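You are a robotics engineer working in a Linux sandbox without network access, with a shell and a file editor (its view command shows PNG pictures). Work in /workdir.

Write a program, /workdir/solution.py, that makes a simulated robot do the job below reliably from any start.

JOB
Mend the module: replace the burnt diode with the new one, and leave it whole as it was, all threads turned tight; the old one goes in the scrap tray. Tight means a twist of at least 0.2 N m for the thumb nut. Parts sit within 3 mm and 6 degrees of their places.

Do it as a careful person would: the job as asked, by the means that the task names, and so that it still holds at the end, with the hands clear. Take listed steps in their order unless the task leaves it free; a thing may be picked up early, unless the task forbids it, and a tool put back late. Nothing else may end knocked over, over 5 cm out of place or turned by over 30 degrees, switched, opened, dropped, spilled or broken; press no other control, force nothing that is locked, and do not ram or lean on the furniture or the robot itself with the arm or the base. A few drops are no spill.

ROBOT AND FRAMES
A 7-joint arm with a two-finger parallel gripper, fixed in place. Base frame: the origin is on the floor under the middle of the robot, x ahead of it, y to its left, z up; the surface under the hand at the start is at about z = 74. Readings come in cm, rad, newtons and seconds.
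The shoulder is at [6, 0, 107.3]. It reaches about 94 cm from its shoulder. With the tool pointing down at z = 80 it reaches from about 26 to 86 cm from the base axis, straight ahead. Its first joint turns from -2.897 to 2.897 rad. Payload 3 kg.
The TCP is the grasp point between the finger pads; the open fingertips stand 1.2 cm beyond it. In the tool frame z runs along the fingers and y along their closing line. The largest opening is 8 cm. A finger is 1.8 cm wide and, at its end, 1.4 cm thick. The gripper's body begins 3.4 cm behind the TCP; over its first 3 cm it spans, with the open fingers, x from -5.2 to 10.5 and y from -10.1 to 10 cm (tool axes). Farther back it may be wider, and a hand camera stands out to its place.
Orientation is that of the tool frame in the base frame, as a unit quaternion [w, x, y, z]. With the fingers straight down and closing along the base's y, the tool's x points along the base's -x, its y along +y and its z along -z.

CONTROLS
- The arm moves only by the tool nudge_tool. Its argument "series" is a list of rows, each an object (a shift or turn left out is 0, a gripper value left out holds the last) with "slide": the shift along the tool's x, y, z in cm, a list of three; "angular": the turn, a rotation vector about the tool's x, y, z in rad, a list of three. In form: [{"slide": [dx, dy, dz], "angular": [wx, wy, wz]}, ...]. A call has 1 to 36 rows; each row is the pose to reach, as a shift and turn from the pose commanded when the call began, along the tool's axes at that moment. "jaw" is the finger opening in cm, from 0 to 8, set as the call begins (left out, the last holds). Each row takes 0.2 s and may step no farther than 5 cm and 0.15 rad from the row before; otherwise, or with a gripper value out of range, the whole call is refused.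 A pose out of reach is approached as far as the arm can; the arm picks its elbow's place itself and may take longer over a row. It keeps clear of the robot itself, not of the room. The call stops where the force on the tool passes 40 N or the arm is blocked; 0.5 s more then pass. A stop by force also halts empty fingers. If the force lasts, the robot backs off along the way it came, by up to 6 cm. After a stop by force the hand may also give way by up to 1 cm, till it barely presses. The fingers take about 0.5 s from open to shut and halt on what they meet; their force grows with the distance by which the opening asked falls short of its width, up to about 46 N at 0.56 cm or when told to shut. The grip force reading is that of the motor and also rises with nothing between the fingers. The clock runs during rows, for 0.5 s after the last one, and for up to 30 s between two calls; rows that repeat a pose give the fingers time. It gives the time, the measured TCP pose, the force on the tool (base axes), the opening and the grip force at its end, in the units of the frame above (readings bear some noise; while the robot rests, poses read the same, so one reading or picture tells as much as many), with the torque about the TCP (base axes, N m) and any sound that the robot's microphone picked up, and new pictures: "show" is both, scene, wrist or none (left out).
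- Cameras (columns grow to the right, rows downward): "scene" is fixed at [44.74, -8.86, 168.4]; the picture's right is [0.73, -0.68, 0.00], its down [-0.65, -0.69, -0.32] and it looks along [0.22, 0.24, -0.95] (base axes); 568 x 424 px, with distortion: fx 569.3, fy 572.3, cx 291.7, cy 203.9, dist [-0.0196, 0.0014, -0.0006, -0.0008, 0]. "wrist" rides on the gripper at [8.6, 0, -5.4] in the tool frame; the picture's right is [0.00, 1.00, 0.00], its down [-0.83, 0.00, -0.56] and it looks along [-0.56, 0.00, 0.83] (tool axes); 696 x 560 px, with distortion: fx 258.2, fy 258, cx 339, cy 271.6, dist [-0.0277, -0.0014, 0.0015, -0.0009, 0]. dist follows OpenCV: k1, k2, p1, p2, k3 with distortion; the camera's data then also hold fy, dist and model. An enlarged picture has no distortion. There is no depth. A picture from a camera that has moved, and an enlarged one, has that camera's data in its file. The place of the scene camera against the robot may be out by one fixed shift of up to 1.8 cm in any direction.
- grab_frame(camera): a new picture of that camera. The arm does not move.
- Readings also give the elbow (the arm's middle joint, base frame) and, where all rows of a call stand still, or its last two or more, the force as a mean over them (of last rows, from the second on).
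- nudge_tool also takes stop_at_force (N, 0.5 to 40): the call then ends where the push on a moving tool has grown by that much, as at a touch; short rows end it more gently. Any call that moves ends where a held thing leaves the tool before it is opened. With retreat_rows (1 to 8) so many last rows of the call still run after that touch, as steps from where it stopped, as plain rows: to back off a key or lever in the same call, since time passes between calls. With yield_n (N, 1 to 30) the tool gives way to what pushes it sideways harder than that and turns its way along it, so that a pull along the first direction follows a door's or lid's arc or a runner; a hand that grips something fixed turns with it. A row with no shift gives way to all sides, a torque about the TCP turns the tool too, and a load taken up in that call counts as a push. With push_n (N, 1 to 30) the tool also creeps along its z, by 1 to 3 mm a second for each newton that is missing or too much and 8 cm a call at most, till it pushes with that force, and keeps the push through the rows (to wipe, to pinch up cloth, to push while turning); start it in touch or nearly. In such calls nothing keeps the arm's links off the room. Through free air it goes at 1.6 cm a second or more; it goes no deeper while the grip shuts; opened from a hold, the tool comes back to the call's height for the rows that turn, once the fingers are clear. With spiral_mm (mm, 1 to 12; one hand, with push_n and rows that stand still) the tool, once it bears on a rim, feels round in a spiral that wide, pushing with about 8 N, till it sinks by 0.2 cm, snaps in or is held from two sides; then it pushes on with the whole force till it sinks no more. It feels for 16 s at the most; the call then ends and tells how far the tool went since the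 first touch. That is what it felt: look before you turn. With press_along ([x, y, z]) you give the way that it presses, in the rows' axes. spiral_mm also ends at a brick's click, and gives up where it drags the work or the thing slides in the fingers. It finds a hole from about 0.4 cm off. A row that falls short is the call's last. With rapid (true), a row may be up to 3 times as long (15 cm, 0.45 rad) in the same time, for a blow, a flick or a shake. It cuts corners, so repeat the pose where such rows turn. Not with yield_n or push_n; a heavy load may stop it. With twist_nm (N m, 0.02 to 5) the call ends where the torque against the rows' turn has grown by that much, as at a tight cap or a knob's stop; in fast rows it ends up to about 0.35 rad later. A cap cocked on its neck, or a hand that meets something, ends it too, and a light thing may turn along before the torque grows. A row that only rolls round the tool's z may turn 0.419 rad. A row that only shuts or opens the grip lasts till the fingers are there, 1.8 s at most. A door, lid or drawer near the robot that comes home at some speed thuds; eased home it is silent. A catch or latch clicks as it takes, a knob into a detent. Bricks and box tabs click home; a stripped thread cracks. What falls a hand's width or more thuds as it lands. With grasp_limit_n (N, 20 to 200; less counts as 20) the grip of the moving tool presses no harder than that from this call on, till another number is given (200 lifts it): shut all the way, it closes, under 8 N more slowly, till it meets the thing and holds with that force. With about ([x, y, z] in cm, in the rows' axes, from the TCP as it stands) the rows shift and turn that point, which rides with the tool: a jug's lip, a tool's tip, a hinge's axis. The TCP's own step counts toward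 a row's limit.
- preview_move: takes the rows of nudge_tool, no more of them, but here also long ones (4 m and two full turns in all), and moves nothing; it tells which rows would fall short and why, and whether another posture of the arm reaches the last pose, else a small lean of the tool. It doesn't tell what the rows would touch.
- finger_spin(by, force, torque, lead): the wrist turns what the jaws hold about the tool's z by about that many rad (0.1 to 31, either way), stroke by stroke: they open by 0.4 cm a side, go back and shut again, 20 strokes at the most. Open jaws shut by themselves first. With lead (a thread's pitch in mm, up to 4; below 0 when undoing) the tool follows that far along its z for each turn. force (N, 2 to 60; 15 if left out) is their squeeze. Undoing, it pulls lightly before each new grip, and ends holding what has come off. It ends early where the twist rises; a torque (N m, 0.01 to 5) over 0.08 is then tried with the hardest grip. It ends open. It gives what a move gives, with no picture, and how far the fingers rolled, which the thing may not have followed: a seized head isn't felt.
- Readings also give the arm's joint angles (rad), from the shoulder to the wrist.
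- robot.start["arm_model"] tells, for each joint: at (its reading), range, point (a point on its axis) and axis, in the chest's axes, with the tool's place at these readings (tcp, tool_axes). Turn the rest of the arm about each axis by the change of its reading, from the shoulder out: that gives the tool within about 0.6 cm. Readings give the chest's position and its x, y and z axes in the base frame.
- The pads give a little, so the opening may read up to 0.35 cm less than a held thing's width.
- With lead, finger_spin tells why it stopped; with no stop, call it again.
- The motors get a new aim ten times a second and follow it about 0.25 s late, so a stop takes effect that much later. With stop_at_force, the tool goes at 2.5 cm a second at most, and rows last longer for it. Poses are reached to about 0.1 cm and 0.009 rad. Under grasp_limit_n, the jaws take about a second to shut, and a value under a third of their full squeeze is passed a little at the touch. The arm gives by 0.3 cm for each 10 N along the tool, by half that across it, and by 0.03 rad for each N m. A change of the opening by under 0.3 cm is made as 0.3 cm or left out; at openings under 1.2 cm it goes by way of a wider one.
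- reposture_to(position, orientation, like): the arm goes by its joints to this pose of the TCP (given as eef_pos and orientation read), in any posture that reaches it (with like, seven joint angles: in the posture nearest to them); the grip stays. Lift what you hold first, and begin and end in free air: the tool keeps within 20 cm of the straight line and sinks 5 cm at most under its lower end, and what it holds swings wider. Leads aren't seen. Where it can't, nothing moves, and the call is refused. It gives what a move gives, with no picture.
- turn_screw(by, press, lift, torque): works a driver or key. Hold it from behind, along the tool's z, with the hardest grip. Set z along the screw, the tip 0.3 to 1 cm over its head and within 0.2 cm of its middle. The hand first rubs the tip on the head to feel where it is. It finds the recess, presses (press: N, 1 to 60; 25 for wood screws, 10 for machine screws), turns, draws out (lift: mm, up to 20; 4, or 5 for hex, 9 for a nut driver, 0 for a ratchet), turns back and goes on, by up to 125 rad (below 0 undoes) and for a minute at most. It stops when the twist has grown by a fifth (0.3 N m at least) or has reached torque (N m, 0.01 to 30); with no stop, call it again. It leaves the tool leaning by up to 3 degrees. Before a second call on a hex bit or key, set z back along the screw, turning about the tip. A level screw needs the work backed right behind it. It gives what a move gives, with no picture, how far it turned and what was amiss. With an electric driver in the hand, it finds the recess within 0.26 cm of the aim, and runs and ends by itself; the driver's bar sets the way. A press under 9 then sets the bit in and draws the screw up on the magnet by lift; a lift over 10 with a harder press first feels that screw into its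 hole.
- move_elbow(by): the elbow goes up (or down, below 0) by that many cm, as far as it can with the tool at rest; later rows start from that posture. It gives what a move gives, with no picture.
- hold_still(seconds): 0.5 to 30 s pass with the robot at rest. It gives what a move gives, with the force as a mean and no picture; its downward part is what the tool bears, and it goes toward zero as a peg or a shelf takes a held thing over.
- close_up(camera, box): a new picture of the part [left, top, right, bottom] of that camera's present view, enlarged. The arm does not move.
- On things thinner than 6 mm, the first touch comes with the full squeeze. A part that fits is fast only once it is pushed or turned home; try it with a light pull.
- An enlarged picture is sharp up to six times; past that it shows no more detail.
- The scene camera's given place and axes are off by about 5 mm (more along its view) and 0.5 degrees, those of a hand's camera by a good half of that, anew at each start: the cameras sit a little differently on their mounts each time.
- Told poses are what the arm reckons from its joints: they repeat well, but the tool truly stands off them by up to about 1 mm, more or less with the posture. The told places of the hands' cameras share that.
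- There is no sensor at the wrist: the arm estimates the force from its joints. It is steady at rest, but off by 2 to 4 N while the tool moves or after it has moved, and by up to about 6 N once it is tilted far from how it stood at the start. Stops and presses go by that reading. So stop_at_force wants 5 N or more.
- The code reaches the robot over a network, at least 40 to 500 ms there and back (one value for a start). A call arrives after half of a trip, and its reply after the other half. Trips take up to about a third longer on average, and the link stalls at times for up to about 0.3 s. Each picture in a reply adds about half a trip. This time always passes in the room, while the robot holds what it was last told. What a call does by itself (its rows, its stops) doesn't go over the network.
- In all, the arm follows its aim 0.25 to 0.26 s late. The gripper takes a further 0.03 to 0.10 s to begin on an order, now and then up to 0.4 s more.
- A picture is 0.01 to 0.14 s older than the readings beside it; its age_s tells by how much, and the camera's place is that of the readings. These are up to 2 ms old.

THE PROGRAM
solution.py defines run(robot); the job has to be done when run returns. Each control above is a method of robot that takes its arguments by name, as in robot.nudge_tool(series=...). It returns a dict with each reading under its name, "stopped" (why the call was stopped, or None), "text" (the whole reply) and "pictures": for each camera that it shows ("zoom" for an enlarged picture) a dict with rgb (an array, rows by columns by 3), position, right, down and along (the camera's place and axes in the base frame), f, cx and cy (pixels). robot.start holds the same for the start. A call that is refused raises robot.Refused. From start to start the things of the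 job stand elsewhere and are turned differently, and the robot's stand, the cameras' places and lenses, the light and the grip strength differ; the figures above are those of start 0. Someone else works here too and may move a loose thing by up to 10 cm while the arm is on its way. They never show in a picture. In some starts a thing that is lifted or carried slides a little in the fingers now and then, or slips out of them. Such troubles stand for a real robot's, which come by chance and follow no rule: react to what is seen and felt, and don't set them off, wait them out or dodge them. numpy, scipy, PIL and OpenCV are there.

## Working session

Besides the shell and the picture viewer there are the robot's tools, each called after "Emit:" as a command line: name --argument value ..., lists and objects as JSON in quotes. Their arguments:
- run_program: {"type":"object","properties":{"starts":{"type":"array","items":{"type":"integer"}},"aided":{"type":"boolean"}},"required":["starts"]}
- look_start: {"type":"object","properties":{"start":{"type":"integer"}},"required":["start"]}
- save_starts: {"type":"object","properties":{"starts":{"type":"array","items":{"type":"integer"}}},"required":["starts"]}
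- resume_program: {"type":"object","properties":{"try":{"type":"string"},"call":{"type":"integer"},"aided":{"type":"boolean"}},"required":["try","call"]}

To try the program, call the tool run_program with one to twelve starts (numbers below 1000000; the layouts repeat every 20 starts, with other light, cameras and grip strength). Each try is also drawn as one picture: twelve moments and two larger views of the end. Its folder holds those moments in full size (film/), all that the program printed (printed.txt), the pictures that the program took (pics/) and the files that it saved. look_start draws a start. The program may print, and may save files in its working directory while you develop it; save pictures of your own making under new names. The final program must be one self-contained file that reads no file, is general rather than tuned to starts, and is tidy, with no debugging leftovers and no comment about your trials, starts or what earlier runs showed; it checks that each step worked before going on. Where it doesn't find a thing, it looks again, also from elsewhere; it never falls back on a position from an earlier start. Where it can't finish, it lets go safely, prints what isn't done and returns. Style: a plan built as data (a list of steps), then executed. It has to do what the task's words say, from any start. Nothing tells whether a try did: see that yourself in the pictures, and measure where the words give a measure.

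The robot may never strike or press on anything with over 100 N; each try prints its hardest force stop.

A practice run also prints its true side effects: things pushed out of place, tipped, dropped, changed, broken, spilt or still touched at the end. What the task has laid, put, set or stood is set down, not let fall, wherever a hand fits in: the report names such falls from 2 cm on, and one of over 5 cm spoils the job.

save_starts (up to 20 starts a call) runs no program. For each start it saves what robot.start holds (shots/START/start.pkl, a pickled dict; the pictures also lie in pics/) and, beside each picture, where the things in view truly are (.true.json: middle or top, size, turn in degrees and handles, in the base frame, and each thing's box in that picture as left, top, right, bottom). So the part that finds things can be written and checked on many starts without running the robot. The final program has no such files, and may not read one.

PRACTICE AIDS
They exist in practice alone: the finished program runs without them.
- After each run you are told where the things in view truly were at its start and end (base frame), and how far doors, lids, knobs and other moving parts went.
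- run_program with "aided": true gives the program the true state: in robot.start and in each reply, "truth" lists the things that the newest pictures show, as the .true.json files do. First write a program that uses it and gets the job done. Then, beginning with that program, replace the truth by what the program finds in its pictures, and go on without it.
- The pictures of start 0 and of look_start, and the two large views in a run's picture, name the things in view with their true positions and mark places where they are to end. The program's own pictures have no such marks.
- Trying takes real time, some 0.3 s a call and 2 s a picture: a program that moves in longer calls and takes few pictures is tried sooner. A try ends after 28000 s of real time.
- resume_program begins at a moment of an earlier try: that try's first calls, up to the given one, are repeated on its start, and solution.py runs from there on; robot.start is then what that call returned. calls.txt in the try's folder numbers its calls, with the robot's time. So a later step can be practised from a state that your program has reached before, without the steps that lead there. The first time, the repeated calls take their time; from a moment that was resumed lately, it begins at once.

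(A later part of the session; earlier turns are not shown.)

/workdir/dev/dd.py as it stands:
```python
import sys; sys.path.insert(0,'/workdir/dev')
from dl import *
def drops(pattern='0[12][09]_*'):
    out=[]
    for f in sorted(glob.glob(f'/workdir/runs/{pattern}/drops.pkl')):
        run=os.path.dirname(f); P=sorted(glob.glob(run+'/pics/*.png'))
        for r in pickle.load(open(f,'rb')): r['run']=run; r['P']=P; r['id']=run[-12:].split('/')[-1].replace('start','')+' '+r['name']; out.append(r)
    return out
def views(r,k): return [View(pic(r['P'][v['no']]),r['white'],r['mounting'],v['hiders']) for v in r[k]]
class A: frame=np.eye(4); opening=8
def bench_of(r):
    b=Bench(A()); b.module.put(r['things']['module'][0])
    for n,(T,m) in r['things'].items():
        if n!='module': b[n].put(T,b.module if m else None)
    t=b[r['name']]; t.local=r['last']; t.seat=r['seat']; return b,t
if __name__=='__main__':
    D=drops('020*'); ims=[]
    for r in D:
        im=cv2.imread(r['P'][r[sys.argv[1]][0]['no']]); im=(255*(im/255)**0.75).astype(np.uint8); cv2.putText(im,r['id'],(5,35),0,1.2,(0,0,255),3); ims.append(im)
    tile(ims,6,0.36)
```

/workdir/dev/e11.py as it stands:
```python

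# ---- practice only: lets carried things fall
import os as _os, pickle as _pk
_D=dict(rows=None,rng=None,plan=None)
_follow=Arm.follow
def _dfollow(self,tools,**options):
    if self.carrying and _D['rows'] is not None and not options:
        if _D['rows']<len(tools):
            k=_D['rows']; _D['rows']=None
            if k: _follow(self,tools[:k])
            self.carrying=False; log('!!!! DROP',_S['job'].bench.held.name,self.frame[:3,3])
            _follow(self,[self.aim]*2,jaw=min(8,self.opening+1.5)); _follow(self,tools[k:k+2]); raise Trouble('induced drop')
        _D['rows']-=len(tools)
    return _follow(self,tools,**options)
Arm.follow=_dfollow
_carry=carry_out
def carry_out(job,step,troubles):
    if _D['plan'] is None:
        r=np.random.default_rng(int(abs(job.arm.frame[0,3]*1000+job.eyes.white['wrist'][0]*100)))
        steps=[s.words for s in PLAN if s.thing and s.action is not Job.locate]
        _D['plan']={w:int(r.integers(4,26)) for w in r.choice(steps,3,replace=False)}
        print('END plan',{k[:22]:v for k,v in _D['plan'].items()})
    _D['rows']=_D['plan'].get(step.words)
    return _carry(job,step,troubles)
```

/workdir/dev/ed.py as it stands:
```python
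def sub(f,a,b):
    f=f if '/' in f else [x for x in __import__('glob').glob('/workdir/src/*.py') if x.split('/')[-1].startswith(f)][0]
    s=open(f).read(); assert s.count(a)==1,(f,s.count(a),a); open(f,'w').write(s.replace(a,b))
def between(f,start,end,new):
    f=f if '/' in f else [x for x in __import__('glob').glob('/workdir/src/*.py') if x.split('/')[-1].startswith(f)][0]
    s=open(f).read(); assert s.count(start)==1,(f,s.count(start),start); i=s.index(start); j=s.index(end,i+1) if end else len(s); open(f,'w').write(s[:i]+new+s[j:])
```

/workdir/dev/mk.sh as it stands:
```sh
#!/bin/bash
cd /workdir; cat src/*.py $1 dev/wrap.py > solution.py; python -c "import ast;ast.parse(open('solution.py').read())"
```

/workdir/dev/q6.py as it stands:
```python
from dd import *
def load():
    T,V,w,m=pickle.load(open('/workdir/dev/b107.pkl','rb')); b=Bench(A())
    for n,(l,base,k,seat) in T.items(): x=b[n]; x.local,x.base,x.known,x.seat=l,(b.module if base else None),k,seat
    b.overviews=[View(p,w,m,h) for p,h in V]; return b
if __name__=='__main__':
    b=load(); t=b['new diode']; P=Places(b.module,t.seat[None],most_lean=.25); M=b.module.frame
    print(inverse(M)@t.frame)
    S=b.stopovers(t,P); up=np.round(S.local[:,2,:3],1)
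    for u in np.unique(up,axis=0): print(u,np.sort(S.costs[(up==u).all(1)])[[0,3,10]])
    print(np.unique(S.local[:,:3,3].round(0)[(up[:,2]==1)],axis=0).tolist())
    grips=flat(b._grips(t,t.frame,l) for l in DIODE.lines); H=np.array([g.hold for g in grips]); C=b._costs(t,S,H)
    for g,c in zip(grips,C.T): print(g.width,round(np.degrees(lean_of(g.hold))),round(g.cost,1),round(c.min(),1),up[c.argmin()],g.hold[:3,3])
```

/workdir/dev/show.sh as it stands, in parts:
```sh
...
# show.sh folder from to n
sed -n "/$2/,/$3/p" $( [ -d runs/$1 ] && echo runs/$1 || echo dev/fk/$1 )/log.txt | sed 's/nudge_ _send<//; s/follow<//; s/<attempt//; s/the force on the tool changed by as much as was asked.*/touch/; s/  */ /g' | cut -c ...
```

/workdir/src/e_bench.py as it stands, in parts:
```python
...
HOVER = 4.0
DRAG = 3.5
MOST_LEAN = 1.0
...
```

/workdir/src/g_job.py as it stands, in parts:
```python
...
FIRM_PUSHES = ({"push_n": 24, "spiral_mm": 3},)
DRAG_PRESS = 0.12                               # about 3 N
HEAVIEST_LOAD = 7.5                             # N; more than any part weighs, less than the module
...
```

```bash
cd /workdir/dev; export OMP_NUM_THREADS=1 OPENBLAS_NUM_THREADS=1; sed -i 's/g.cost/(g.effort+g.doubt)/' q6.py s4.py; (python q3.py 1 > o1.txt 2>&1 &) ; python q3.py 2; sleep 5; cat o1.txt
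```

```text
[1.6 0.  0. ] (-22, -14) [w1.8 90] [0.1.0.][-15. -17.] [w1.8 140] [0.0.3-0.9][-25.  -8.] [w1.2 150] [-0.90.-0.4][-24.  -6.] [w1.2 55] PIVOT 33s
[-1.6  0.   0. ] (-23, -4) [w1.8 90] [0.-1.0.][-15. -17.] [w1.8 140] [0.-0.3-0.9][-25.  -8.] [w1.2 150] [0.90.-0.4][-24.  -6.] [w1.2 55] PIVOT 30s
[1.6 0.  0. ] (-11, 2) [w1.8 110] [0.0.3-0.9][-34. -10.] [w1.2 150] [-0.90.-0.4][-24.  -6.] [w1.2 55] PIVOT 20s
[-1.6  0.   0. ] (1, -5) [w1.8 105] [0.-1.0.][-24. -10.] [w1.8 140] [0.-0.3-0.9][-25.  -8.] [w1.2 150] [0.90.-0.4][-24.  -6.] [w1.2 55] PIVOT 33s
[3.1 0.  0. ] (10, 6) [w1.8 180] [0.0.-1.][-24.  -8.] [w1.2 150] [-0.90.-0.4][-24.  -6.] [w1.2 55] PIVOT 20s
[0.  1.6 0. ] (12, -3) [w1.2 90] [-1.0.0.][-13. -14.] [w1.2 55] PIVOT 10s
[ 0.  -1.6  0. ] (-25, -13) [w1.2 55] PIVOT 0s
```

```bash
cd /workdir; cat dev/o1.txt; dev/mk.sh
```

```text
(no output)
```

Emit:
resume_program --try "042_start143" --call 322 --aided true

```text
start 143: the program ran to its end; ended at 1309 s after 179 calls; force stops 0; side effects: none; picture: runs/046_start143/film.png
truly, at the start (base frame, cm): upturned module middle [38.8, 43.2, 77.1], turned -45.0 degrees; diode box lid middle [38.8, 43.2, 77.8], turned -45.0 degrees; diode middle [29.7, 72.5, 75.3], turned 159.0 degrees; thumb nut middle [35.2, 46.7, 80.1], turned -45.0 degrees; thumb nut middle [42.3, 39.6, 80.1], turned -45.0 degrees; scrap tray top [60.8, 29.4, 74.4], turned -45.0 degrees; diode holder middle [26.9, 66.2, 74.8], turned -45.0 degrees
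truly, at the end (base frame, cm): upturned module middle [38.5, 43.3, 77.1], turned -44.0 degrees; heat sink middle [49.9, 21.1, 74.6], turned -134.0 degrees; diode box lid middle [17.6, 56.8, 75.6], turned -135.0 degrees; diode middle [36.6, 45.1, 76.5], turned -44.0 degrees; diode middle [38.5, 43.3, 76.5], turned -44.0 degrees; diode middle [40.5, 41.4, 76.5], turned -44.0 degrees; thumb nut middle [27.4, 45.2, 75.3], turned -16.0 degrees; thumb nut middle [36.0, 36.8, 75.3], turned -27.0 degrees; burnt diode middle [61.2, 30.2, 75.0], turned -43.0 degrees; scrap tray top [60.6, 29.7, 74.4], turned -45.0 degrees; scrap tray middle [60.6, 29.7, 75.4], turned -45.0 degrees; diode holder middle [26.9, 66.2, 74.8], turned -45.0 degrees
1306s plug in the new diode: The module is mended.
1309s plug in the new diode: END cpu 132s
```

```bash
cd /workdir; grep "trouble\|put new diode \(note\|seize\|leave\|pivot\|lose\)" runs/046_start143/log.txt | sed 's/nudge_ _send<//;s/  */ /g' | cut -c1-135 | head -24; cat dev/o1.txt; dev/mk.sh dev/e11.py
```

```text
[ 835.5 #6] put new diode lose<drag<look_closely [ 52.74 38.99 75.2 -42.97 -99.79 99.79] err [-3.44 -0.73 -0. ] yaw -1.6 tilt 90
[ 859.5 #16] put new diode note<_identify<find [ 55.78 39.64 75.2 -43. -99.76 99.76] err [ 0.1 0.01 -0. ] yaw -0.6 tilt 90
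[ 878.7 #20] put new diode lose<drag<look_closely [ 52.35 38.96 75.2 -43. -99.76 99.76] err [-3.44 -0.67 -0. ] yaw -0.6 tilt 90
[ 902.6 #30] put new diode note<_identify<find [ 55.38 39.4 75.2 -46.76 -96.32 96.32] err [ 0.02 -0.04 -0. ] yaw -0.8 tilt 90
[ 921.6 #34] put new diode lose<drag<look_closely [ 51.94 38.72 75.2 -46.76 -96.32 96.32] err [-3.42 -0.72 -0. ] yaw -0.8 tilt 90
[ 946.0 #44] put new diode note<_identify<find [ 54.79 38.79 75.2 -54.39 -88.58 88.58] err [ 0.09 -0.02 -0. ] yaw -1.1 tilt 90
[ 967.6 #48] put new diode lose<drag<look_closely [ 51.36 38.11 75.2 -54.39 -88.58 88.58] err [-3.34 -0.7 -0. ] yaw -1.1 tilt 90
[ 991.3 #58] put new diode note<_identify<find [ 53.81 38.67 75.2 -54.78 -88.16 88.16] err [ 0.1 -0.02 -0. ] yaw -0.7 tilt 90
[1013.4 #64] put new diode seize<pick<bring hand [ 53.78 38.61 75.2 -54.54 -88.31 88.52] err [ 0.07 -0.09 0. ] yaw -0.3 tilt 87
[1029.8 #69] put new diode leave<set_down<bring [ 48.12 59.85 74.6 -75.43 -58.7 58.7 ] err [ 0.11 -0.02 0. ] yaw -1.2 tilt 88
[1058.8 #79] put new diode seize<pick<bring hand [ 48.25 59.87 74.6 -74.5 -60.31 60.11] err [ 0.13 -0.05 -0. ] yaw 0.8 tilt 90
[1072.5 #84] put new diode leave<set_down<bring [ 47.09 58.79 74.6 -75.42 -58.71 58.71] err [0.08 0.22 0. ] yaw -0.2 tilt 90
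[1097.6 #93] put new diode seize<pick<bring hand [ 47.19 58.6 74.6 -74.97 -59.55 59.35] err [ 0.18 -0.09 0. ] yaw -0.2 tilt 90
[1113.3 #98] put new diode leave<set_down<bring [ 34.58 54.88 77.3 -165.82 -70.02 0. ] err [-0.02 0.08 -0.15] yaw -0.2 tilt 159
[1135.8 #108] put new diode note<_identify<find [ 34.29 55.2 77.3 -166.26 -68.97 0. ] err [ 0.09 -0. 0.05] yaw -0.9 tilt 180
[1159.7 #116] put new diode seize<pick<bring hand [ 34.31 55.19 77.3 -165.35 -70.52 -0.14] err [ 0.11 -0. -0.05] yaw 0.2 tilt 180
[1175.2 #121] put new diode leave<set_down<bring [ 38.34 65.89 74.9 101.36 -41.16 101.36] err [ 0.21 -0.05 -0.4 ] yaw -36.9 tilt 112
[1196.9 #131] put new diode note<_identify<find [ 38.13 66.07 74.9 101.53 -40.97 101.53] err [0.1 0.03 0. ] yaw 47.3 tilt 90
[1219.0 #139] put new diode seize<pick<bring hand [ 38.13 66.04 74.9 101.15 -41.49 101.59] err [ 0.1 -0. -0. ] yaw 77.8 tilt 90
[1233.5 #144] put new diode leave<set_down<bring [ 36.42 52.43 75.5 -100.34 -42.34 -100.34] err [ 0.06 -0.01 -0. ] yaw -52.0 tilt 92
[1253.4 #154] put new diode seize<pick<bring hand [ 36.37 52.46 75.52 -100.69 -42.74 -100.25] err [ 0.12 -0.07 0.01] yaw 129.2 tilt 90
[1267.7 #160] put new diode pivot<bring<seat [54.25 14.86 74. 0. 0. 45.79] err [-0.05 -0.04 -0.05] yaw -1.2 tilt 2
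[1272.8 #163] put new diode seize<pivot<bring hand [54.24 14.86 74. 0.12 0.12 45.69] err [ 0.04 -0.14 -0.05] yaw -0.3 tilt 3
[1.6 0.  0. ] (-24, 11) [w1.8 90] [0.1.0.][-24. -10.] [w1.8 140] [0.0.3-0.9][-25.  -8.] [w1.2 150] [-0.90.-0.4][-24.  -6.] [w1.2 55] PIVOT 38s
[-1.6  0.   0. ] (-11, 7) [w1.8 90] [0.-1.0.][-15. -17.] [w1.8 140] [0.-0.3-0.9][-25.  -8.] [w1.2 150] [0.90.-0.4][-24.  -6.] [w1.2 55] PIVOT 35s
[1.6 0.  0. ] (-24, -5) [w1.8 90] [0.1.0.][-15. -17.] [w1.8 140] [0.0.3-0.9][-25.  -8.] [w1.2 150] [-0.90.-0.4][-24.  -6.] [w1.2 55] PIVOT 29s
[-1.6  0.   0. ] (14, -2) [w1.8 90] [0.-1.0.][-15. -17.] [w1.8 140] [0.-0.3-0.9][-25.  -8.] [w1.2 150] [0.90.-0.4][-24.  -6.] [w1.2 55] PIVOT 35s
[3.1 0.  0. ] (-28, -1) [w1.2 155] [-0.90.-0.4][-26. -14.] [w1.2 55] PIVOT 10s
[0.  1.6 0. ] (9, 9) [w1.2 95] [-1.0.0.][-13. -14.] [w1.2 55] PIVOT 27s
[ 0.  -1.6  0. ] (-18, -16) [w1.2 90] [1.0.0.][-13. -14.] [w1.2 55] PIVOT 12s
```

```bash
cd /workdir/dev; PYTHONPATH=$PYTHONPATH:. python - <<'E'
from ed import *
sub('g_','DRAG_PRESS = 0.12                               # about 3 N','DRAG_PRESS = 0.2                                # about 5 N')
sub('e_','DRAG = 3.5','DRAG = 2.6')
E
./mk.sh dev/e11.py
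```

```text
(no output)
```

Emit:
run_program --starts '[144,145,147,148,149,150,151,153,154,157]' --aided true

```text
start 144: the program ran to its end; ended at 1187 s after 499 calls; force stops 0; side effects: none; picture: runs/047_start144/film.png
truly, at the start (base frame, cm): upturned module middle [36.4, 58.4, 77.1], turned -45.0 degrees; diode box lid middle [36.4, 58.4, 77.8], turned -45.0 degrees; diode middle [20.7, 83.5, 75.3], turned -160.0 degrees; thumb nut middle [32.9, 61.9, 80.1], turned -45.0 degrees; thumb nut middle [39.9, 54.9, 80.1], turned -45.0 degrees; scrap tray top [60.8, 43.6, 74.4], turned -45.0 degrees; scrap tray middle [60.8, 43.6, 75.4], turned -45.0 degrees
truly, at the end (base frame, cm): upturned module middle [36.2, 58.3, 77.1], turned -45.0 degrees; diode box lid middle [36.3, 58.4, 77.8], turned -45.0 degrees; thumb nut middle [32.7, 61.8, 80.1], turned -79.0 degrees; thumb nut middle [39.8, 54.8, 80.1], turned 119.0 degrees; burnt diode middle [60.7, 43.3, 75.7], turned -90.0 degrees; scrap tray top [60.8, 43.6, 74.4], turned -45.0 degrees; scrap tray middle [60.8, 43.6, 75.4], turned -45.0 degrees; diode holder middle [26.8, 80.3, 74.8], turned -45.0 degrees
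0s survey the table: END plan {'screw the first thumb ': 22, 'screw the second thumb': 7, 'plug in the new diode': 19}
396s plug in the new diode:   trouble: induced drop
758s screw the second thumb nut o:   trouble: induced drop
910s screw the first thumb nut on:   trouble: induced drop
1184s screw the first thumb nut on: The module is mended.
1187s screw the first thumb nut on: END cpu 115s

start 145: the program ran to its end; ended at 912 s after 391 calls; force stops 0; side effects: none; picture: runs/047_start145/film.png
truly, at the start (base frame, cm): upturned module middle [37.8, 57.7, 77.1], turned -33.0 degrees; diode box lid middle [37.8, 57.7, 77.8], turned -33.0 degrees; diode middle [30.3, 81.1, 75.3], turned 117.0 degrees; thumb nut middle [33.6, 60.5, 80.1], turned -33.0 degrees; thumb nut middle [42.0, 55.0, 80.1], turned -33.0 degrees; scrap tray top [57.3, 40.0, 74.4], turned -45.0 degrees
truly, at the end (base frame, cm): upturned module middle [37.8, 57.8, 77.1], turned -34.0 degrees; diode box lid middle [37.8, 57.9, 77.8], turned -34.0 degrees; thumb nut middle [33.6, 60.6, 80.1], turned 111.0 degrees; thumb nut middle [41.9, 55.0, 80.1], turned 134.0 degrees; burnt diode middle [57.3, 39.9, 75.7], turned -46.0 degrees; scrap tray top [57.3, 40.1, 74.4], turned -45.0 degrees; scrap tray middle [57.3, 40.1, 75.4], turned -45.0 degrees; diode holder middle [23.3, 76.8, 74.8], turned -45.0 degrees
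0s survey the table: END plan {'take off the heat sink': 12, 'put the burnt diode in': 5, 'put the heat sink back': 14}
294s take off the heat sink:   trouble: induced drop
363s put the burnt diode in the s:   trouble: induced drop
508s plug in the new diode:   trouble: the new diode does not go home
577s put the heat sink back:   trouble: induced drop
908s screw the first thumb nut on: The module is mended.
912s screw the first thumb nut on: END cpu 43s

start 147: the program ran to its end; ended at 842 s after 369 calls; force stops 0; side effects: none; picture: runs/047_start147/film.png
truly, at the start (base frame, cm): upturned module middle [61.2, 19.4, 77.1], turned -92.0 degrees; diode box lid middle [61.2, 19.4, 77.8], turned -92.0 degrees; diode middle [78.2, 51.6, 75.3], turned -159.0 degrees; thumb nut middle [61.3, 24.4, 80.1], turned -92.0 degrees; thumb nut middle [61.0, 14.4, 80.1], turned -92.0 degrees; scrap tray top [63.8, -7.2, 74.4], turned -90.0 degrees; diode holder middle [65.8, 42.8, 74.8], turned -90.0 degrees
truly, at the end (base frame, cm): upturned module middle [61.2, 19.7, 77.1], turned -92.0 degrees; diode box lid middle [61.2, 19.7, 77.8], turned -92.0 degrees; thumb nut middle [61.4, 24.7, 80.1], turned 123.0 degrees; thumb nut middle [61.0, 14.7, 80.1], turned 120.0 degrees; burnt diode middle [63.6, -7.6, 75.7], turned -137.0 degrees; scrap tray top [63.8, -7.2, 74.4], turned -90.0 degrees; scrap tray middle [63.8, -7.2, 75.4], turned -90.0 degrees; diode holder middle [65.8, 42.8, 74.8], turned -90.0 degrees; leaflet middle [88.2, 18.0, 87.3], turned -84.0 degrees
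0s survey the table: END plan {'screw the first thumb ': 16, 'take off the second th': 24, 'put the heat sink back': 10}
226s take off the second thumb nu:   trouble: induced drop
476s put the heat sink back:   trouble: induced drop
704s screw the first thumb nut on:   trouble: induced drop
839s screw the first thumb nut on: The module is mended.
842s screw the first thumb nut on: END cpu 30s

start 148: the program did not end by itself; ended at 433 s after 170 calls; force stops 0; side effects: none; picture: runs/047_start148/film.png
truly, at the start (base frame, cm): upturned module middle [31.2, 49.5, 77.1], turned -52.0 degrees; diode box lid middle [31.2, 49.5, 77.8], turned -52.0 degrees; diode middle [37.6, 68.7, 75.3], turned 134.0 degrees; thumb nut middle [28.1, 53.4, 80.1], turned -52.0 degrees; thumb nut middle [34.3, 45.5, 80.1], turned -52.0 degrees; scrap tray top [53.7, 36.5, 74.4], turned -45.0 degrees
truly, at the end (base frame, cm): upturned module middle [31.0, 49.6, 77.1], turned -52.0 degrees; heat sink middle [31.1, 49.5, 78.4], turned -52.0 degrees; diode box lid middle [51.3, 54.6, 75.6], turned -52.0 degrees; diode middle [37.6, 68.7, 75.3], turned 134.0 degrees; thumb nut middle [21.9, 50.6, 75.3], turned -72.0 degrees; thumb nut middle [37.8, 40.2, 75.3], turned 158.0 degrees; scrap tray top [53.7, 36.5, 74.4], turned -45.0 degrees; diode holder middle [19.8, 73.3, 74.8], turned -45.0 degrees; scrap tray middle [53.7, 36.5, 75.4], turned -45.0 degrees; leaflet middle [63.4, 72.4, 87.3], turned -41.0 degrees

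start 149: the program ran to its end; ended at 831 s after 363 calls; force stops 0; side effects: none; picture: runs/047_start149/film.png
truly, at the start (base frame, cm): upturned module middle [41.7, 47.3, 77.1], turned -41.0 degrees; diode box lid middle [41.7, 47.3, 77.8], turned -41.0 degrees; diode middle [26.2, 61.3, 75.3], turned -100.0 degrees; thumb nut middle [37.9, 50.6, 80.1], turned -41.0 degrees; thumb nut middle [45.5, 44.0, 80.1], turned -41.0 degrees; scrap tray top [64.3, 33.0, 74.4], turned -45.0 degrees; diode holder middle [30.4, 69.7, 74.8], turned -45.0 degrees
truly, at the end (base frame, cm): upturned module middle [41.4, 46.9, 77.1], turned -41.0 degrees; diode box lid middle [41.4, 47.0, 77.8], turned -41.0 degrees; thumb nut middle [37.6, 50.2, 80.1], turned 159.0 degrees; thumb nut middle [45.1, 43.7, 80.1], turned 97.0 degrees; burnt diode middle [62.8, 32.8, 75.0], turned -88.0 degrees; scrap tray top [64.4, 33.0, 74.4], turned -45.0 degrees; scrap tray middle [64.4, 33.0, 75.4], turned -45.0 degrees; diode holder middle [30.4, 69.7, 74.8], turned -45.0 degrees
0s survey the table: END plan {'take off the heat sink': 18, 'put the heat sink back': 24, 'screw the first thumb ': 8}
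293s take off the heat sink:   trouble: induced drop
462s put the heat sink back:   trouble: induced drop
696s screw the first thumb nut on:   trouble: induced drop
828s screw the first thumb nut on: The module is mended.
831s screw the first thumb nut on: END cpu 37s

start 150: the program ran to its end; ended at 1021 s after 451 calls; force stops 0; side effects: none; picture: runs/047_start150/film.png
truly, at the start (base frame, cm): upturned module middle [68.3, 18.3, 77.1], turned -88.0 degrees; diode box lid middle [68.3, 18.3, 77.8], turned -88.0 degrees; diode middle [78.5, 46.9, 75.3], turned -4.0 degrees; thumb nut middle [68.1, 23.3, 80.1], turned -88.0 degrees; thumb nut middle [68.5, 13.3, 80.1], turned -88.0 degrees; scrap tray top [68.8, -7.2, 74.4], turned -90.0 degrees
truly, at the end (base frame, cm): upturned module middle [68.3, 18.6, 77.1], turned -88.0 degrees; diode box lid middle [68.3, 18.7, 77.8], turned -89.0 degrees; thumb nut middle [68.1, 23.6, 80.1], turned -89.0 degrees; thumb nut middle [68.4, 13.6, 80.1], turned 81.0 degrees; burnt diode middle [67.5, -6.2, 75.0], turned -137.0 degrees; scrap tray top [68.8, -7.2, 74.4], turned -90.0 degrees; scrap tray middle [68.8, -7.2, 75.4], turned -90.0 degrees; diode holder middle [70.8, 42.8, 74.8], turned -90.0 degrees; leaflet middle [95.9, 25.2, 87.3], turned -88.0 degrees
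0s survey the table: END plan {'take off the heat sink': 7, 'put the lid back': 16, 'put the heat sink back': 18}
141s take off the first thumb nut:   trouble: it slipped out of the fingers
332s take off the heat sink:   trouble: induced drop
509s put the heat sink back:   trouble: induced drop
612s put the lid back:   trouble: induced drop
1017s screw the first thumb nut on: The module is mended.
1021s screw the first thumb nut on: END cpu 66s

start 151: the program ran to its end; ended at 852 s after 372 calls; force stops 0; side effects: none; picture: runs/047_start151/film.png
truly, at the start (base frame, cm): upturned module middle [22.9, 55.2, 77.1], turned -47.0 degrees; diode box lid middle [22.9, 55.2, 77.8], turned -47.0 degrees; diode middle [6.4, 67.4, 75.3], turned 141.0 degrees; thumb nut middle [19.5, 58.9, 80.1], turned -47.0 degrees; thumb nut middle [26.4, 51.6, 80.1], turned -47.0 degrees; scrap tray top [43.2, 40.0, 74.4], turned -45.0 degrees; scrap tray middle [43.2, 40.0, 75.4], turned -45.0 degrees; leaflet middle [43.4, 76.5, 87.3], turned -51.0 degrees
truly, at the end (base frame, cm): upturned module middle [22.6, 54.9, 77.1], turned -46.0 degrees; diode box lid middle [22.7, 54.9, 77.8], turned -45.0 degrees; thumb nut middle [19.2, 58.5, 80.1], turned 170.0 degrees; thumb nut middle [26.1, 51.3, 80.1], turned 174.0 degrees; burnt diode middle [41.6, 40.0, 75.0], turned -90.0 degrees; scrap tray top [43.2, 40.0, 74.4], turned -45.0 degrees; scrap tray middle [43.2, 40.0, 75.4], turned -45.0 degrees; diode holder middle [9.2, 76.8, 74.8], turned -45.0 degrees; leaflet middle [43.4, 76.5, 87.3], turned -51.0 degrees
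0s survey the table: END plan {'take off the second th': 25, 'take off the first thu': 11, 'put the heat sink back': 5}
151s take off the first thumb nut:   trouble: induced drop
286s take off the second thumb nu:   trouble: induced drop
522s put the heat sink back:   trouble: induced drop
849s screw the first thumb nut on: The module is mended.
852s screw the first thumb nut on: END cpu 42s

start 153: the program ran to its end; ended at 886 s after 362 calls; force stops 0; side effects: none; picture: runs/047_start153/film.png
truly, at the start (base frame, cm): upturned module middle [35.3, 49.5, 77.1], turned -48.0 degrees; diode box lid middle [35.3, 49.5, 77.8], turned -48.0 degrees; diode middle [18.6, 74.7, 75.3], turned -13.0 degrees; thumb nut middle [32.0, 53.2, 80.1], turned -48.0 degrees; thumb nut middle [38.7, 45.7, 80.1], turned -48.0 degrees; scrap tray top [57.3, 33.0, 74.4], turned -45.0 degrees; diode holder middle [23.3, 69.7, 74.8], turned -45.0 degrees
truly, at the end (base frame, cm): upturned module middle [35.3, 48.8, 77.1], turned -47.0 degrees; diode box lid middle [35.4, 48.9, 77.8], turned -47.0 degrees; thumb nut middle [31.9, 52.5, 80.1], turned -69.0 degrees; thumb nut middle [38.7, 45.2, 80.1], turned 105.0 degrees; burnt diode middle [57.5, 32.9, 75.7], turned -90.0 degrees; scrap tray top [57.3, 33.0, 74.4], turned -45.0 degrees; scrap tray middle [57.3, 33.0, 75.4], turned -45.0 degrees; diode holder middle [23.3, 69.7, 74.8], turned -45.0 degrees; leaflet middle [45.3, 75.2, 87.3], turned -44.0 degrees
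0s survey the table: END plan {'take off the first thu': 6, 'take off the heat sink': 5, 'take off the lid': 24}
132s take off the first thumb nut:   trouble: induced drop
351s take off the lid:   trouble: induced drop
417s take off the heat sink:   trouble: induced drop
882s screw the first thumb nut on: The module is mended.
886s screw the first thumb nut on: END cpu 33s

start 154: the program ran to its end; ended at 863 s after 390 calls; force stops 0; side effects: none; picture: runs/047_start154/film.png
truly, at the start (base frame, cm): upturned module middle [30.9, 65.7, 77.1], turned -44.0 degrees; diode box lid middle [30.9, 65.7, 77.8], turned -44.0 degrees; diode middle [10.6, 75.9, 75.3], turned -71.0 degrees; thumb nut middle [27.2, 69.1, 80.1], turned -44.0 degrees; thumb nut middle [34.5, 62.2, 80.1], turned -44.0 degrees; scrap tray top [53.8, 50.6, 74.4], turned -45.0 degrees; scrap tray middle [53.8, 50.6, 75.4], turned -45.0 degrees
truly, at the end (base frame, cm): upturned module middle [31.0, 65.4, 77.1], turned -44.0 degrees; diode box lid middle [31.1, 65.4, 77.8], turned -44.0 degrees; thumb nut middle [27.4, 68.8, 80.1], turned 95.0 degrees; thumb nut middle [34.6, 61.9, 80.1], turned 76.0 degrees; burnt diode middle [54.3, 51.2, 75.0], turned -47.0 degrees; scrap tray top [53.8, 50.7, 74.4], turned -45.0 degrees; scrap tray middle [53.8, 50.7, 75.4], turned -45.0 degrees; diode holder middle [19.8, 87.4, 74.8], turned -45.0 degrees; leaflet middle [55.0, 80.7, 87.3], turned -53.0 degrees
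0s survey the table: END plan {'screw the second thumb': 4, 'screw the first thumb ': 7, 'put the burnt diode in': 5}
22s survey the table:   trouble: the box does not look as a closed box should
347s put the burnt diode in the s:   trouble: induced drop
558s screw the second thumb nut o:   trouble: induced drop
729s screw the first thumb nut on:   trouble: induced drop
860s screw the first thumb nut on: The module is mended.
863s screw the first thumb nut on: END cpu 40s

start 157: the program ran to its end; ended at 878 s after 372 calls; force stops 0; side effects: none; picture: runs/047_start157/film.png
truly, at the start (base frame, cm): upturned module middle [36.4, 64.1, 77.1], turned -44.0 degrees; diode box lid middle [36.4, 64.1, 77.8], turned -44.0 degrees; diode middle [13.8, 78.7, 75.3], turned 79.0 degrees; thumb nut middle [32.8, 67.6, 80.1], turned -44.0 degrees; thumb nut middle [39.9, 60.6, 80.1], turned -44.0 degrees; scrap tray top [57.3, 47.1, 74.4], turned -45.0 degrees
truly, at the end (base frame, cm): upturned module middle [36.8, 64.0, 77.1], turned -44.0 degrees; diode box lid middle [36.9, 64.1, 77.8], turned -44.0 degrees; thumb nut middle [33.2, 67.5, 80.1], turned 112.0 degrees; thumb nut middle [40.4, 60.6, 80.1], turned 138.0 degrees; burnt diode middle [55.7, 47.3, 75.0], turned -91.0 degrees; scrap tray top [57.3, 47.2, 74.4], turned -45.0 degrees; scrap tray middle [57.3, 47.2, 75.4], turned -45.0 degrees; diode holder middle [23.3, 83.9, 74.8], turned -45.0 degrees
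0s survey the table: END plan {'take off the lid': 24, 'take off the heat sink': 19, 'take off the second th': 16}
234s take off the second thumb nu:   trouble: induced drop
304s take off the lid:   trouble: induced drop
376s take off the heat sink:   trouble: induced drop
875s screw the first thumb nut on: The module is mended.
878s screw the first thumb nut on: END cpu 40s
```

```bash
cd /workdir/runs/047_start148; ls -la . | head -20; cat printed.txt | tail; tail -42 calls.txt | tr '\n' ';'; ls pics | tail -4; ls -la --time-style=full-iso pics | tail -3; free -m; ls -la --time-style=full-iso ../047_start14[789]/film.png
```

```text
total 1428
drwxr-xr-x   4 agent agent    4096 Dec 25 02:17 .
drwxr-xr-x 162 agent agent    4096 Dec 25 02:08 ..
-rw-r--r--   1 agent agent    3697 Jan  1  1970 calls.txt
drwxr-xr-x   2 agent agent    4096 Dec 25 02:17 film
-rw-r--r--   1 agent agent 1317273 Jan  1  1970 film.png
drwxr-xr-x   2 agent agent    4096 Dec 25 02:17 pics
-rw-r--r--   1 agent agent       0 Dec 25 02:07 printed.txt
-rw-r--r--   1 agent agent  119837 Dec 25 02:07 solution.py
129 349.8 s nudge_tool;130 352.1 s nudge_tool;131 356.1 s nudge_tool;132 356.3 s close_up;133 360.0 s nudge_tool;134 360.2 s close_up;135 365.5 s nudge_tool;136 365.7 s close_up;137 369.4 s nudge_tool;138 369.6 s close_up;139 371.5 s nudge_tool;140 371.7 s close_up;141 374.8 s nudge_tool;142 375.9 s nudge_tool;143 379.2 s nudge_tool;144 380.5 s nudge_tool;145 383.4 s nudge_tool;146 388.3 s nudge_tool;147 388.5 s close_up;148 389.8 s nudge_tool;149 393.1 s nudge_tool;150 394.4 s nudge_tool;151 396.8 s nudge_tool;152 399.7 s nudge_tool;153 399.9 s close_up;154 403.8 s nudge_tool;155 404.1 s close_up;156 408.1 s nudge_tool;157 408.3 s close_up;158 410.2 s nudge_tool;159 411.3 s nudge_tool;160 414.7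 s nudge_tool;161 416.2 s nudge_tool;162 418.5 s nudge_tool;163 419.9 s nudge_tool;164 420.8 s nudge_tool;165 422.1 s nudge_tool;166 424.4 s nudge_tool;167 428.4 s nudge_tool;168 428.6 s close_up;169 432.3 s nudge_tool;170 432.5 s close_up;203_zoom.json
203_zoom.png
205_zoom.json
205_zoom.png
-rw-r--r-- 1 agent agent 528024 1970-01-01 00:00:00.000000000 +0000 203_zoom.png
-rw-r--r-- 1 agent agent    197 1970-01-01 00:00:00.000000000 +0000 205_zoom.json
-rw-r--r-- 1 agent agent 543205 1970-01-01 00:00:00.000000000 +0000 205_zoom.png
               total        used        free      shared  buff/cache   available
Mem:            3984         373        3538          13         308        3611
Swap:              0           0           0
-rw-r--r-- 1 agent agent 1205084 1970-01-01 00:00:00.000000000 +0000 ../047_start147/film.png
-rw-r--r-- 1 agent agent 1317273 1970-01-01 00:00:00.000000000 +0000 ../047_start148/film.png
-rw-r--r-- 1 agent agent 1228255 1970-01-01 00:00:00.000000000 +0000 ../047_start149/film.png
```

```bash
cd /workdir; sed -n '1,/^def likeness/p' src/c_vision.py
```

```text
# ---------------------------------------------------------------------------------------------
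# Pictures
# ---------------------------------------------------------------------------------------------


def soft_step(values, middle, width):
    return np.tanh((values - middle) / width)


def guess_white(rgb):
    """How white paper may look in a picture, from the tint of its palest parts."""
    pixels = cv2.blur(rgb.astype(np.float32), (5, 5))[::4, ::4].reshape(-1, 3) + 1
    paleness = np.where(pixels.max(1) < 250, pixels.min(1), 0)
    palest = pixels[paleness >= np.percentile(paleness, 90)]
    return 190.0 * np.median(palest / palest[:, 1:2], axis=0)


class View:
    """A picture with its camera. Hiders are (pose, box) pairs that stand before the lens."""

    def __init__(self, picture, white=175.0, mounting=np.eye(4), hiders=()):
        self.picture = picture
        self.rgb = (picture["rgb"] * (175.0 / white)).astype(np.float32)
        self.size = np.array(self.rgb.shape[1::-1])
        self.told = np.eye(4)
        axes = np.column_stack([picture[name] for name in ("right", "down", "along")])
        self.told[:3, :3] = Rotation.from_matrix(axes).as_matrix()
        self.told[:3, 3] = picture["position"]
        self.camera = self.told @ mounting
        self.focal = np.array([picture["f"], picture.get("fy", picture["f"])])
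        self.centre = np.array([picture["cx"], picture["cy"]])
        self.distortion = picture.get("dist", np.zeros(5))
        self.hiders = list(hiders)

    @property
    def eye(self):
        return self.camera[:3, 3]

    def pixels(self, local):
        """Pixels of points given in the camera's frame."""
        flat = np.clip(local[..., :2] / np.maximum(local[..., 2:], 1e-3), -2.0, 2.0)
        x, y = flat[..., 0], flat[..., 1]
        k1, k2, p1, p2 = self.distortion[:4]
        r2 = x * x + y * y
        radial = 1 + k1 * r2 + k2 * r2 * r2
        bent = np.stack([x * radial + 2 * p1 * x * y + p2 * (r2 + 2 * x * x),
                         y * radial + p1 * (r2 + 2 * y * y) + 2 * p2 * x * y], -1)
        return bent * self.focal + self.centre

    def project(self, points):
        return self.pixels(placed(inverse(self.camera), points))

    def holds(self, pixels, border=0):
        return ((pixels >= border) & (pixels <= self.size - 1 - border)).all(-1)

    def on_level(self, pixel, z):
        """Where the ray through a pixel meets a level plane, or None."""
        matrix = np.array([[self.focal[0], 0, self.centre[0]], [0, self.focal[1], self.centre[1]], [0, 0, 1]])
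        flat = cv2.undistortPoints(np.array([[pixel]], float), matrix, np.array(self.distortion, float))
        ray = self.camera[:3, :3] @ (*flat[0, 0], 1.0)
        return self.eye + ray * (z - self.eye[2]) / ray[2] if ray[2] < -0.2 else None

    def scale_at(self, point):
        """Pixels for each cm at a point."""
        return self.focal[0] / max(placed(inverse(self.camera), point)[2], 1.0)

    def hidden(self, points, hiders=()):
        """Which points lie behind a box."""
        result = np.zeros(len(points), bool)
        for frame, box in [*self.hiders, *hiders]:
            back = inverse(frame)
            start = placed(back, points)
            ray = placed(back, self.eye) - start
            ray = ray / length(ray, axis=1, keepdims=True) + 1e-9
            crossings = (box[:, None] + np.array([0.03, -0.03])[:, None, None] - start) / ray
            result |= crossings.max(0).min(1) > np.maximum(crossings.min(0).max(1), 0.05)
        return result

    def covered(self, boxes):
        """Which pixels lie within the outline of one of some (pose, box) pairs."""
        mask = np.zeros(self.rgb.shape[:2], np.uint8)
        for frame, box in boxes:
            local = placed(inverse(self.camera) @ frame, lattice(*np.linspace(*box, 5).T))
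            if (local[:, 2] > 0.5).sum() > 2:
                pixels = self.pixels(local[local[:, 2] > 0.5])
                cv2.fillConvexPoly(mask, cv2.convexHull(np.rint(pixels).astype(np.int32)), 1)
        return mask > 0

    @cached_property
    def colours(self):
        """By name, how well each pixel suits a colour, from -1 to 1; 0 where it is hidden."""
        smooth = cv2.GaussianBlur(self.rgb, (0, 0), 0.9)
        red, green, blue = np.moveaxis(np.log(smooth + 6), -1, 0)
        level = smooth.max(-1)
        warmth, yellowness = red - blue, 2 * green - red - blue
        neutral = soft_step(0.2, np.abs(warmth), 0.06)
        gold = np.minimum(soft_step(warmth, 0.8, 0.12), soft_step(yellowness, 0.25, 0.1))
        dark = np.min([soft_step(76, level, 12), -gold, soft_step(0.45, warmth * (level / 50) ** 2, 0.1)], 0)
        burnt = np.minimum(soft_step(red - green, 0.33, 0.06), soft_step(0.1, yellowness, 0.1))
        colours = {
            "gold": gold,
            "not gold": -gold,
            "table": np.min([soft_step(warmth, 0.25, 0.06), -gold, -dark], 0),
            "pale": np.minimum(neutral, soft_step(level, 85, 15)),
            "metal": np.minimum(neutral, soft_step(level, 30, 8)),
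            "stripe": np.minimum(soft_step(0.35, np.abs(warmth), 0.08), soft_step(level, 55, 12)),
            "dark": dark,
            "blue": np.minimum(soft_step(-warmth, 0.55, 0.12), soft_step(level, 60, 12)),
            "burnt": burnt,
            "scorched": np.maximum(burnt, dark),
        }
        shown = ~self.covered(self.hiders)
        return {name: value * shown for name, value in colours.items()}

    def read(self, image, pixels, *layers):
        """The values of an image of this picture's size at some pixels; 0 outside it."""
        column, row = np.moveaxis(np.clip(np.rint(pixels).astype(int), 0, self.size - 1), -1, 0)
        return image[(*layers, row, column)] * self.holds(pixels)

    def colour_at(self, name, pixels):
        return self.read(self.colours[name], pixels)


class Clues(View):
    """A picture's colours and edges, less those that some things at known places account for."""
    WAYS = 8

    def __init__(self, view, things):
        vars(self).update(vars(view), colours=dict(view.colours), nearnesses={})
        for name, likes in (("gold", ["gold"]), ("dark", ["dark", "scorched"])):
            known = self.covered((thing.frame, box) for thing in things if thing.kind.colour in likes
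                                 for box in thing.kind.coloured or [thing.kind.bounds])
            self.colours[name] = np.minimum(self.colours[name], np.where(known, 0.3, 1.0))
        self.colours["scorched"] = np.maximum(self.colours["burnt"], self.colours["dark"])
        edges, ways = self._edges()
        edges &= np.take_along_axis(self._outlines(things), np.rint(ways[None]).astype(int) % self.WAYS, 0)[0] == 0
        layers = [edges & (np.abs((ways - way + self.WAYS / 2) % self.WAYS - self.WAYS / 2) < 0.76)
                  for way in range(self.WAYS)]
        self.gaps = np.minimum([cv2.distanceTransform(np.uint8(~layer), cv2.DIST_L2, 3) for layer in layers], 1000)

    def way_of(self, runs):
        """The directions of lines in the picture, counted in eighths of a half turn."""
        return np.arctan2(runs[..., 1], runs[..., 0]) * self.WAYS / np.pi

    def _edges(self):
        """Which pixels lie on an edge that stands out of the grain, and which way it runs there."""
        grey = cv2.GaussianBlur(self.rgb.mean(2), (0, 0), 1.2)
        slopes = np.array([cv2.Sobel(grey, cv2.CV_32F, *order) for order in ((1, 0), (0, 1))])
        faintest = 2 * np.median(np.hypot(*slopes)) + 0.064 * (grey + 25)
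        edges = cv2.Canny(*np.int16(100 * slopes / faintest), 100, 200, L2gradient=True) > 0
        return edges & ~self.covered(self.hiders), self.way_of(np.dstack([-slopes[1], slopes[0]]))

    def _outlines(self, things):
        """For each direction, 1 at the pixels near which one of the things has an edge that runs so."""
        layers = np.zeros((self.WAYS, *self.rgb.shape[:2]), np.uint8)
        for thing in things:
            for shape in (thing.kind.shape, thing.kind.details):
                middles = placed(thing.frame, shape.points)
                ends = [self.project(placed(thing.frame, shape.points + side * shape.spans)) for side in (-0.5, 0.5)]
                shown = self.holds(ends[0], -100) & ~self.hidden(middles, [(thing.frame, box) for box in shape.boxes])
                for middle, start, end in zip(middles[shown], *np.rint(ends).astype(int)[:, shown].tolist()):
                    way = int(np.floor(self.way_of(np.subtract(end, start))))
                    for layer in (way % self.WAYS, (way + 1) % self.WAYS):
                        cv2.line(layers[layer], start, end, 1, max(4, int(0.35 * self.scale_at(middle))))
        return layers

    def nearness(self, width):
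        """For each direction, how near each pixel is to an edge that runs so, less the mean of all directions."""
        width = max(round(width), 1.5)
        if width not in self.nearnesses:
            near = 1 / (1 + (self.gaps / width) ** 2)
            self.nearnesses[width] = near - 0.8 * near.mean(0)
        return self.nearnesses[width]


# ---------------------------------------------------------------------------------------------
# Fitting a shape's edges to pictures
# ---------------------------------------------------------------------------------------------


class EdgeScan:
    """The edges that a picture shows on short lines across a shape's visible edges."""

    def __init__(self, view, shape, local, reach, hiders):
        frame = view.camera @ local
        world = placed(frame, shape.points)
        sight = view.eye - world
        sight /= length(sight, axis=1, keepdims=True)
        shown = shape.shown(sight @ frame[:3, :3])
        pixels = view.pixels(placed(local, shape.points))
        along = view.pixels(placed(local, shape.points + 0.02 * shape.directions)) - pixels
        self.scale = view.focal[0] / np.maximum(placed(local, shape.points)[:, 2], 1.0)
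        keep = shown & view.holds(pixels, 5) & (length(along, axis=1) > 0.004 * self.scale)
        keep[keep] = ~view.hidden(world[keep], [*hiders, *((frame, box) for box in shape.boxes)])
        self.view, self.points, self.start = view, shape.points[keep], pixels[keep]
        self.scale = float(np.median(self.scale[keep])) if keep.any() else 1.0
        along = along[keep] / length(along[keep], axis=1, keepdims=True)
        self.across = along[:, ::-1] * (1, -1)
        self.half = int(np.clip(reach * self.scale, 6, 160)) + 4
        self.strength = self.position = np.zeros((0, 2 * self.half + 1))
        if keep.any():
            self._read(along)

    def _read(self, along):
        steps = np.arange(-self.half, self.half + 1)
        lines = self.start[:, None] + steps[None, :, None] * self.across[:, None]
        profile = np.mean([cv2.remap(self.view.rgb, (lines + side * along[:, None]).astype(np.float32), None,
                                     cv2.INTER_LINEAR, borderMode=cv2.BORDER_REPLICATE)
                           for side in np.linspace(-3, 3, 5)], 0)
        slope = length(ndimage.gaussian_filter1d(profile, 1.1, axis=1, order=1), axis=2)
        contrast = slope / (ndimage.uniform_filter1d(profile.mean(2), 9, axis=1) + 25)
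        before, after = np.roll(slope, 1, 1), np.roll(slope, -1, 1)
        peak = (slope >= before) & (slope > after) & (contrast > 0.022)
        self.strength = np.where(peak, contrast ** 2 / (contrast ** 2 + 0.05 ** 2), 0.0)
        self.position = steps + 0.5 * (before - after) / np.minimum(before - 2 * slope + after, -1e-6)

    def offsets(self, local):
        """How far across its line each sample falls with the shape at this pose, in pixels."""
        return ((self.view.pixels(placed(local, self.points)) - self.start) * self.across).sum(1)

    def blurred(self, width):
        """Edge strength along each line, each edge spread over a width given in cm."""
        spread = max(width * self.scale, 1.2)
        steps = np.arange(-int(2 * spread), int(2 * spread) + 1)
        fall = -(steps / spread)[None] ** 2 / 2
        return np.exp(ndimage.grey_dilation(np.log(self.strength + 1e-3), structure=fall))

    def nearest(self, offsets, width):
        """For each sample, the miss to the edge that suits it best, and the weight of that match."""
        misses = np.where(self.strength > 0, self.position - offsets[:, None], 1e3)
        weights = self.strength / (1 + (misses / max(width * self.scale, 1.0)) ** 2) ** 2
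        best = (np.arange(len(offsets)), weights.argmax(1))
        return misses[best], weights[best]


def fit_edges(sightings, spread, hiders=()):
    """Find the numbers that lay the shapes' edges on the pictures' edges.

    A sighting is (view, shape, placing); placing(numbers) is the shape's pose in the camera's frame.
    Each number starts at 0 and may be out by about its spread. Gives the numbers and the share of
    the visible edges that were found.
    """
    spread = np.array(spread, float)
    free = np.flatnonzero(spread)
    numbers = np.zeros(len(spread))

    def scanned(reach):
        scans = [(EdgeScan(view, shape, placing(numbers), reach, hiders), placing)
                 for view, shape, placing in sightings]
        return [(scan, placing) for scan, placing in scans if len(scan.points)]

    def slopes(scan, placing):
        here = scan.offsets(placing(numbers))
        steps = np.diag(spread)[free] * 1e-3
        return here, np.column_stack([(scan.offsets(placing(numbers + step)) - here) * 1e3 for step in steps])

    def doubt(scans):
        return max(np.percentile(length(slopes(*pair)[1], axis=1), 80) / pair[0].scale for pair in scans)

    scans = scanned(0.1)
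    if sum(len(scan.points) for scan, _ in scans) < 12:
        return numbers, 0.0
    reach = doubt(scans)
    scans = scanned(2.2 * reach)
    numbers[free] = spread[free] * best_match([(scan, slopes(scan, placing)[1]) for scan, placing in scans], reach)
    share = 0.0
    for width in (0.08, 0.04, 0.025):
        scans = scanned(4 * width)
        for _ in range(4 if scans else 0):
            stiffness, pull, found = np.eye(len(free)), -numbers[free] / spread[free], []
            for scan, placing in scans:
                here, slope = slopes(scan, placing)
                misses, weights = scan.nearest(here, width)
                found.append(weights > 0.12)
                weighted = slope.T * weights / max(width * scan.scale, 1.0) ** 2
                stiffness += weighted @ slope
                pull += weighted @ misses
            numbers[free] += spread[free] * np.linalg.solve(stiffness, pull)
            share = np.concatenate(found).mean()
    return numbers, share


def best_match(scans, reach):
    """Search, from coarse to fine, for the change (in spreads) that puts the most samples on edges."""
    random = np.random.default_rng(0)
    count = scans[0][1].shape[1]
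    trials = random.uniform(-1.3, 1.3, (4000, count))
    for step in 0.25 * 0.55 ** np.arange(6):
        score = -(trials ** 2).sum(1) * 0.01 * sum(len(slope) for _, slope in scans) / count
        for scan, slope in scans:
            every = max(1, len(slope) // 250)
            strength = scan.blurred(max(step * reach * 0.6, 0.02))[::every]
            columns = np.clip(np.rint(trials @ slope[::every].T).astype(int) + scan.half, 0, 2 * scan.half)
            score += every * strength[np.arange(len(strength)), columns].sum(1)
        best = trials[np.argsort(-score)[:40]]
        trials = np.vstack([best, np.repeat(best, 40, 0) + random.normal(0, step * 0.6, (1600, count))])
    return best[0]


def fit_pose(views, shape, guess, spread, hiders=(), pivot=None):
    """The pose near a guess at which a shape suits the pictures, and the share of edges found.

    The spread is of shifts along and turns about the axes of the pivot: level ones if none is given.
    """
    pivot = shift(*guess[:3, 3]) if pivot is None else pivot
    rest = inverse(pivot) @ guess
    sightings = [(view, shape, lambda numbers, base=inverse(view.camera) @ pivot: nudged(base, numbers) @ rest)
                 for view in views]
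    numbers, share = fit_edges(sightings, spread, hiders)
    return nudged(pivot, numbers) @ rest, share


def fit_simplest(views, shape, guess, spreads, hiders=(), pivot=None):
    """Of fits with more and more freedom, the first that is about as good as any."""
    fits = [fit_pose(views, shape, guess, spread, hiders, pivot) for spread in spreads]
    best = max(share for _, share in fits)
    return next(fit for fit in fits if fit[1] > best - 0.08)


# ---------------------------------------------------------------------------------------------
# Searching
# ---------------------------------------------------------------------------------------------


def blobs(view, kind, z):
    """Where on a level plane the picture has spots of a kind's colour and size."""
    mask = cv2.morphologyEx((view.colours[kind.colour] > 0.01).astype(np.uint8), cv2.MORPH_CLOSE, np.ones((2, 2)))
    _, _, stats, centres = cv2.connectedComponentsWithStats(mask)
    spots = []
    for count, centre in zip(stats[1:, cv2.CC_STAT_AREA], centres[1:]):
        point = view.on_level(centre, z) if count >= 10 else None
        if point is not None:
            local = placed(inverse(view.camera), point)
            area = count / view.scale_at(point) ** 2 * local[2] / length(local)
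            if kind.area[0] <= area <= kind.area[1]:
                spots.append(point)
    return spots


def colour_score(views, shape, frames, most=np.inf):
    """For each of many poses, how well the shape's colours suit the pictures, from -1 to 1."""
    every = int(sum(len(patch[1]) for patch in shape.patches) / most) + 1
    total, weight = 0.0, 1e-6
    for view in views:
        for colour, points, normal, area in shape.patches:
            world = carried(frames, points[len(points[:every]) // 2::every])
            sight = view.eye - world.mean(1)
            facing = (frames[:, :3, :3] @ normal * sight).sum(1) / length(sight, axis=1)
            shown = area * len(points) * np.maximum(facing, 0)
            if shown.any():
                total += shown * view.colour_at(colour, view.project(world)).mean(1)
                weight += shown
    return total / weight


def edge_score(clues, shape, frames, width, most):
    """For each of many poses, the share of the shape's edges that pictures show within about a width."""
    some = slice(None, None, int(len(shape.points) / most) + 1)
    total, count = 0.0, 1e-6
    for view in clues:
        local = np.float32(inverse(view.camera) @ frames)
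        points, ends = (carried(local, np.float32(shape.points + step * shape.directions)[some]) for step in (0, 0.1))
        sight = -local[:, None, :3, 3] @ local[:, :3, :3]
        shown = shape.shown(sight / length(sight, axis=2, keepdims=True), some)
        ways = np.rint(view.way_of(ends * points[..., 2:] - points * ends[..., 2:])).astype(int) % view.WAYS
        nearness = view.nearness(width * view.scale_at(np.median(frames[:, :3, 3], 0)))
        total += (shown * view.read(nearness, view.pixels(points), ways)).sum(1)
        count += shown.sum(1)
    return total / count


def likeness(clues, shape, frames, width, most=np.inf):
```

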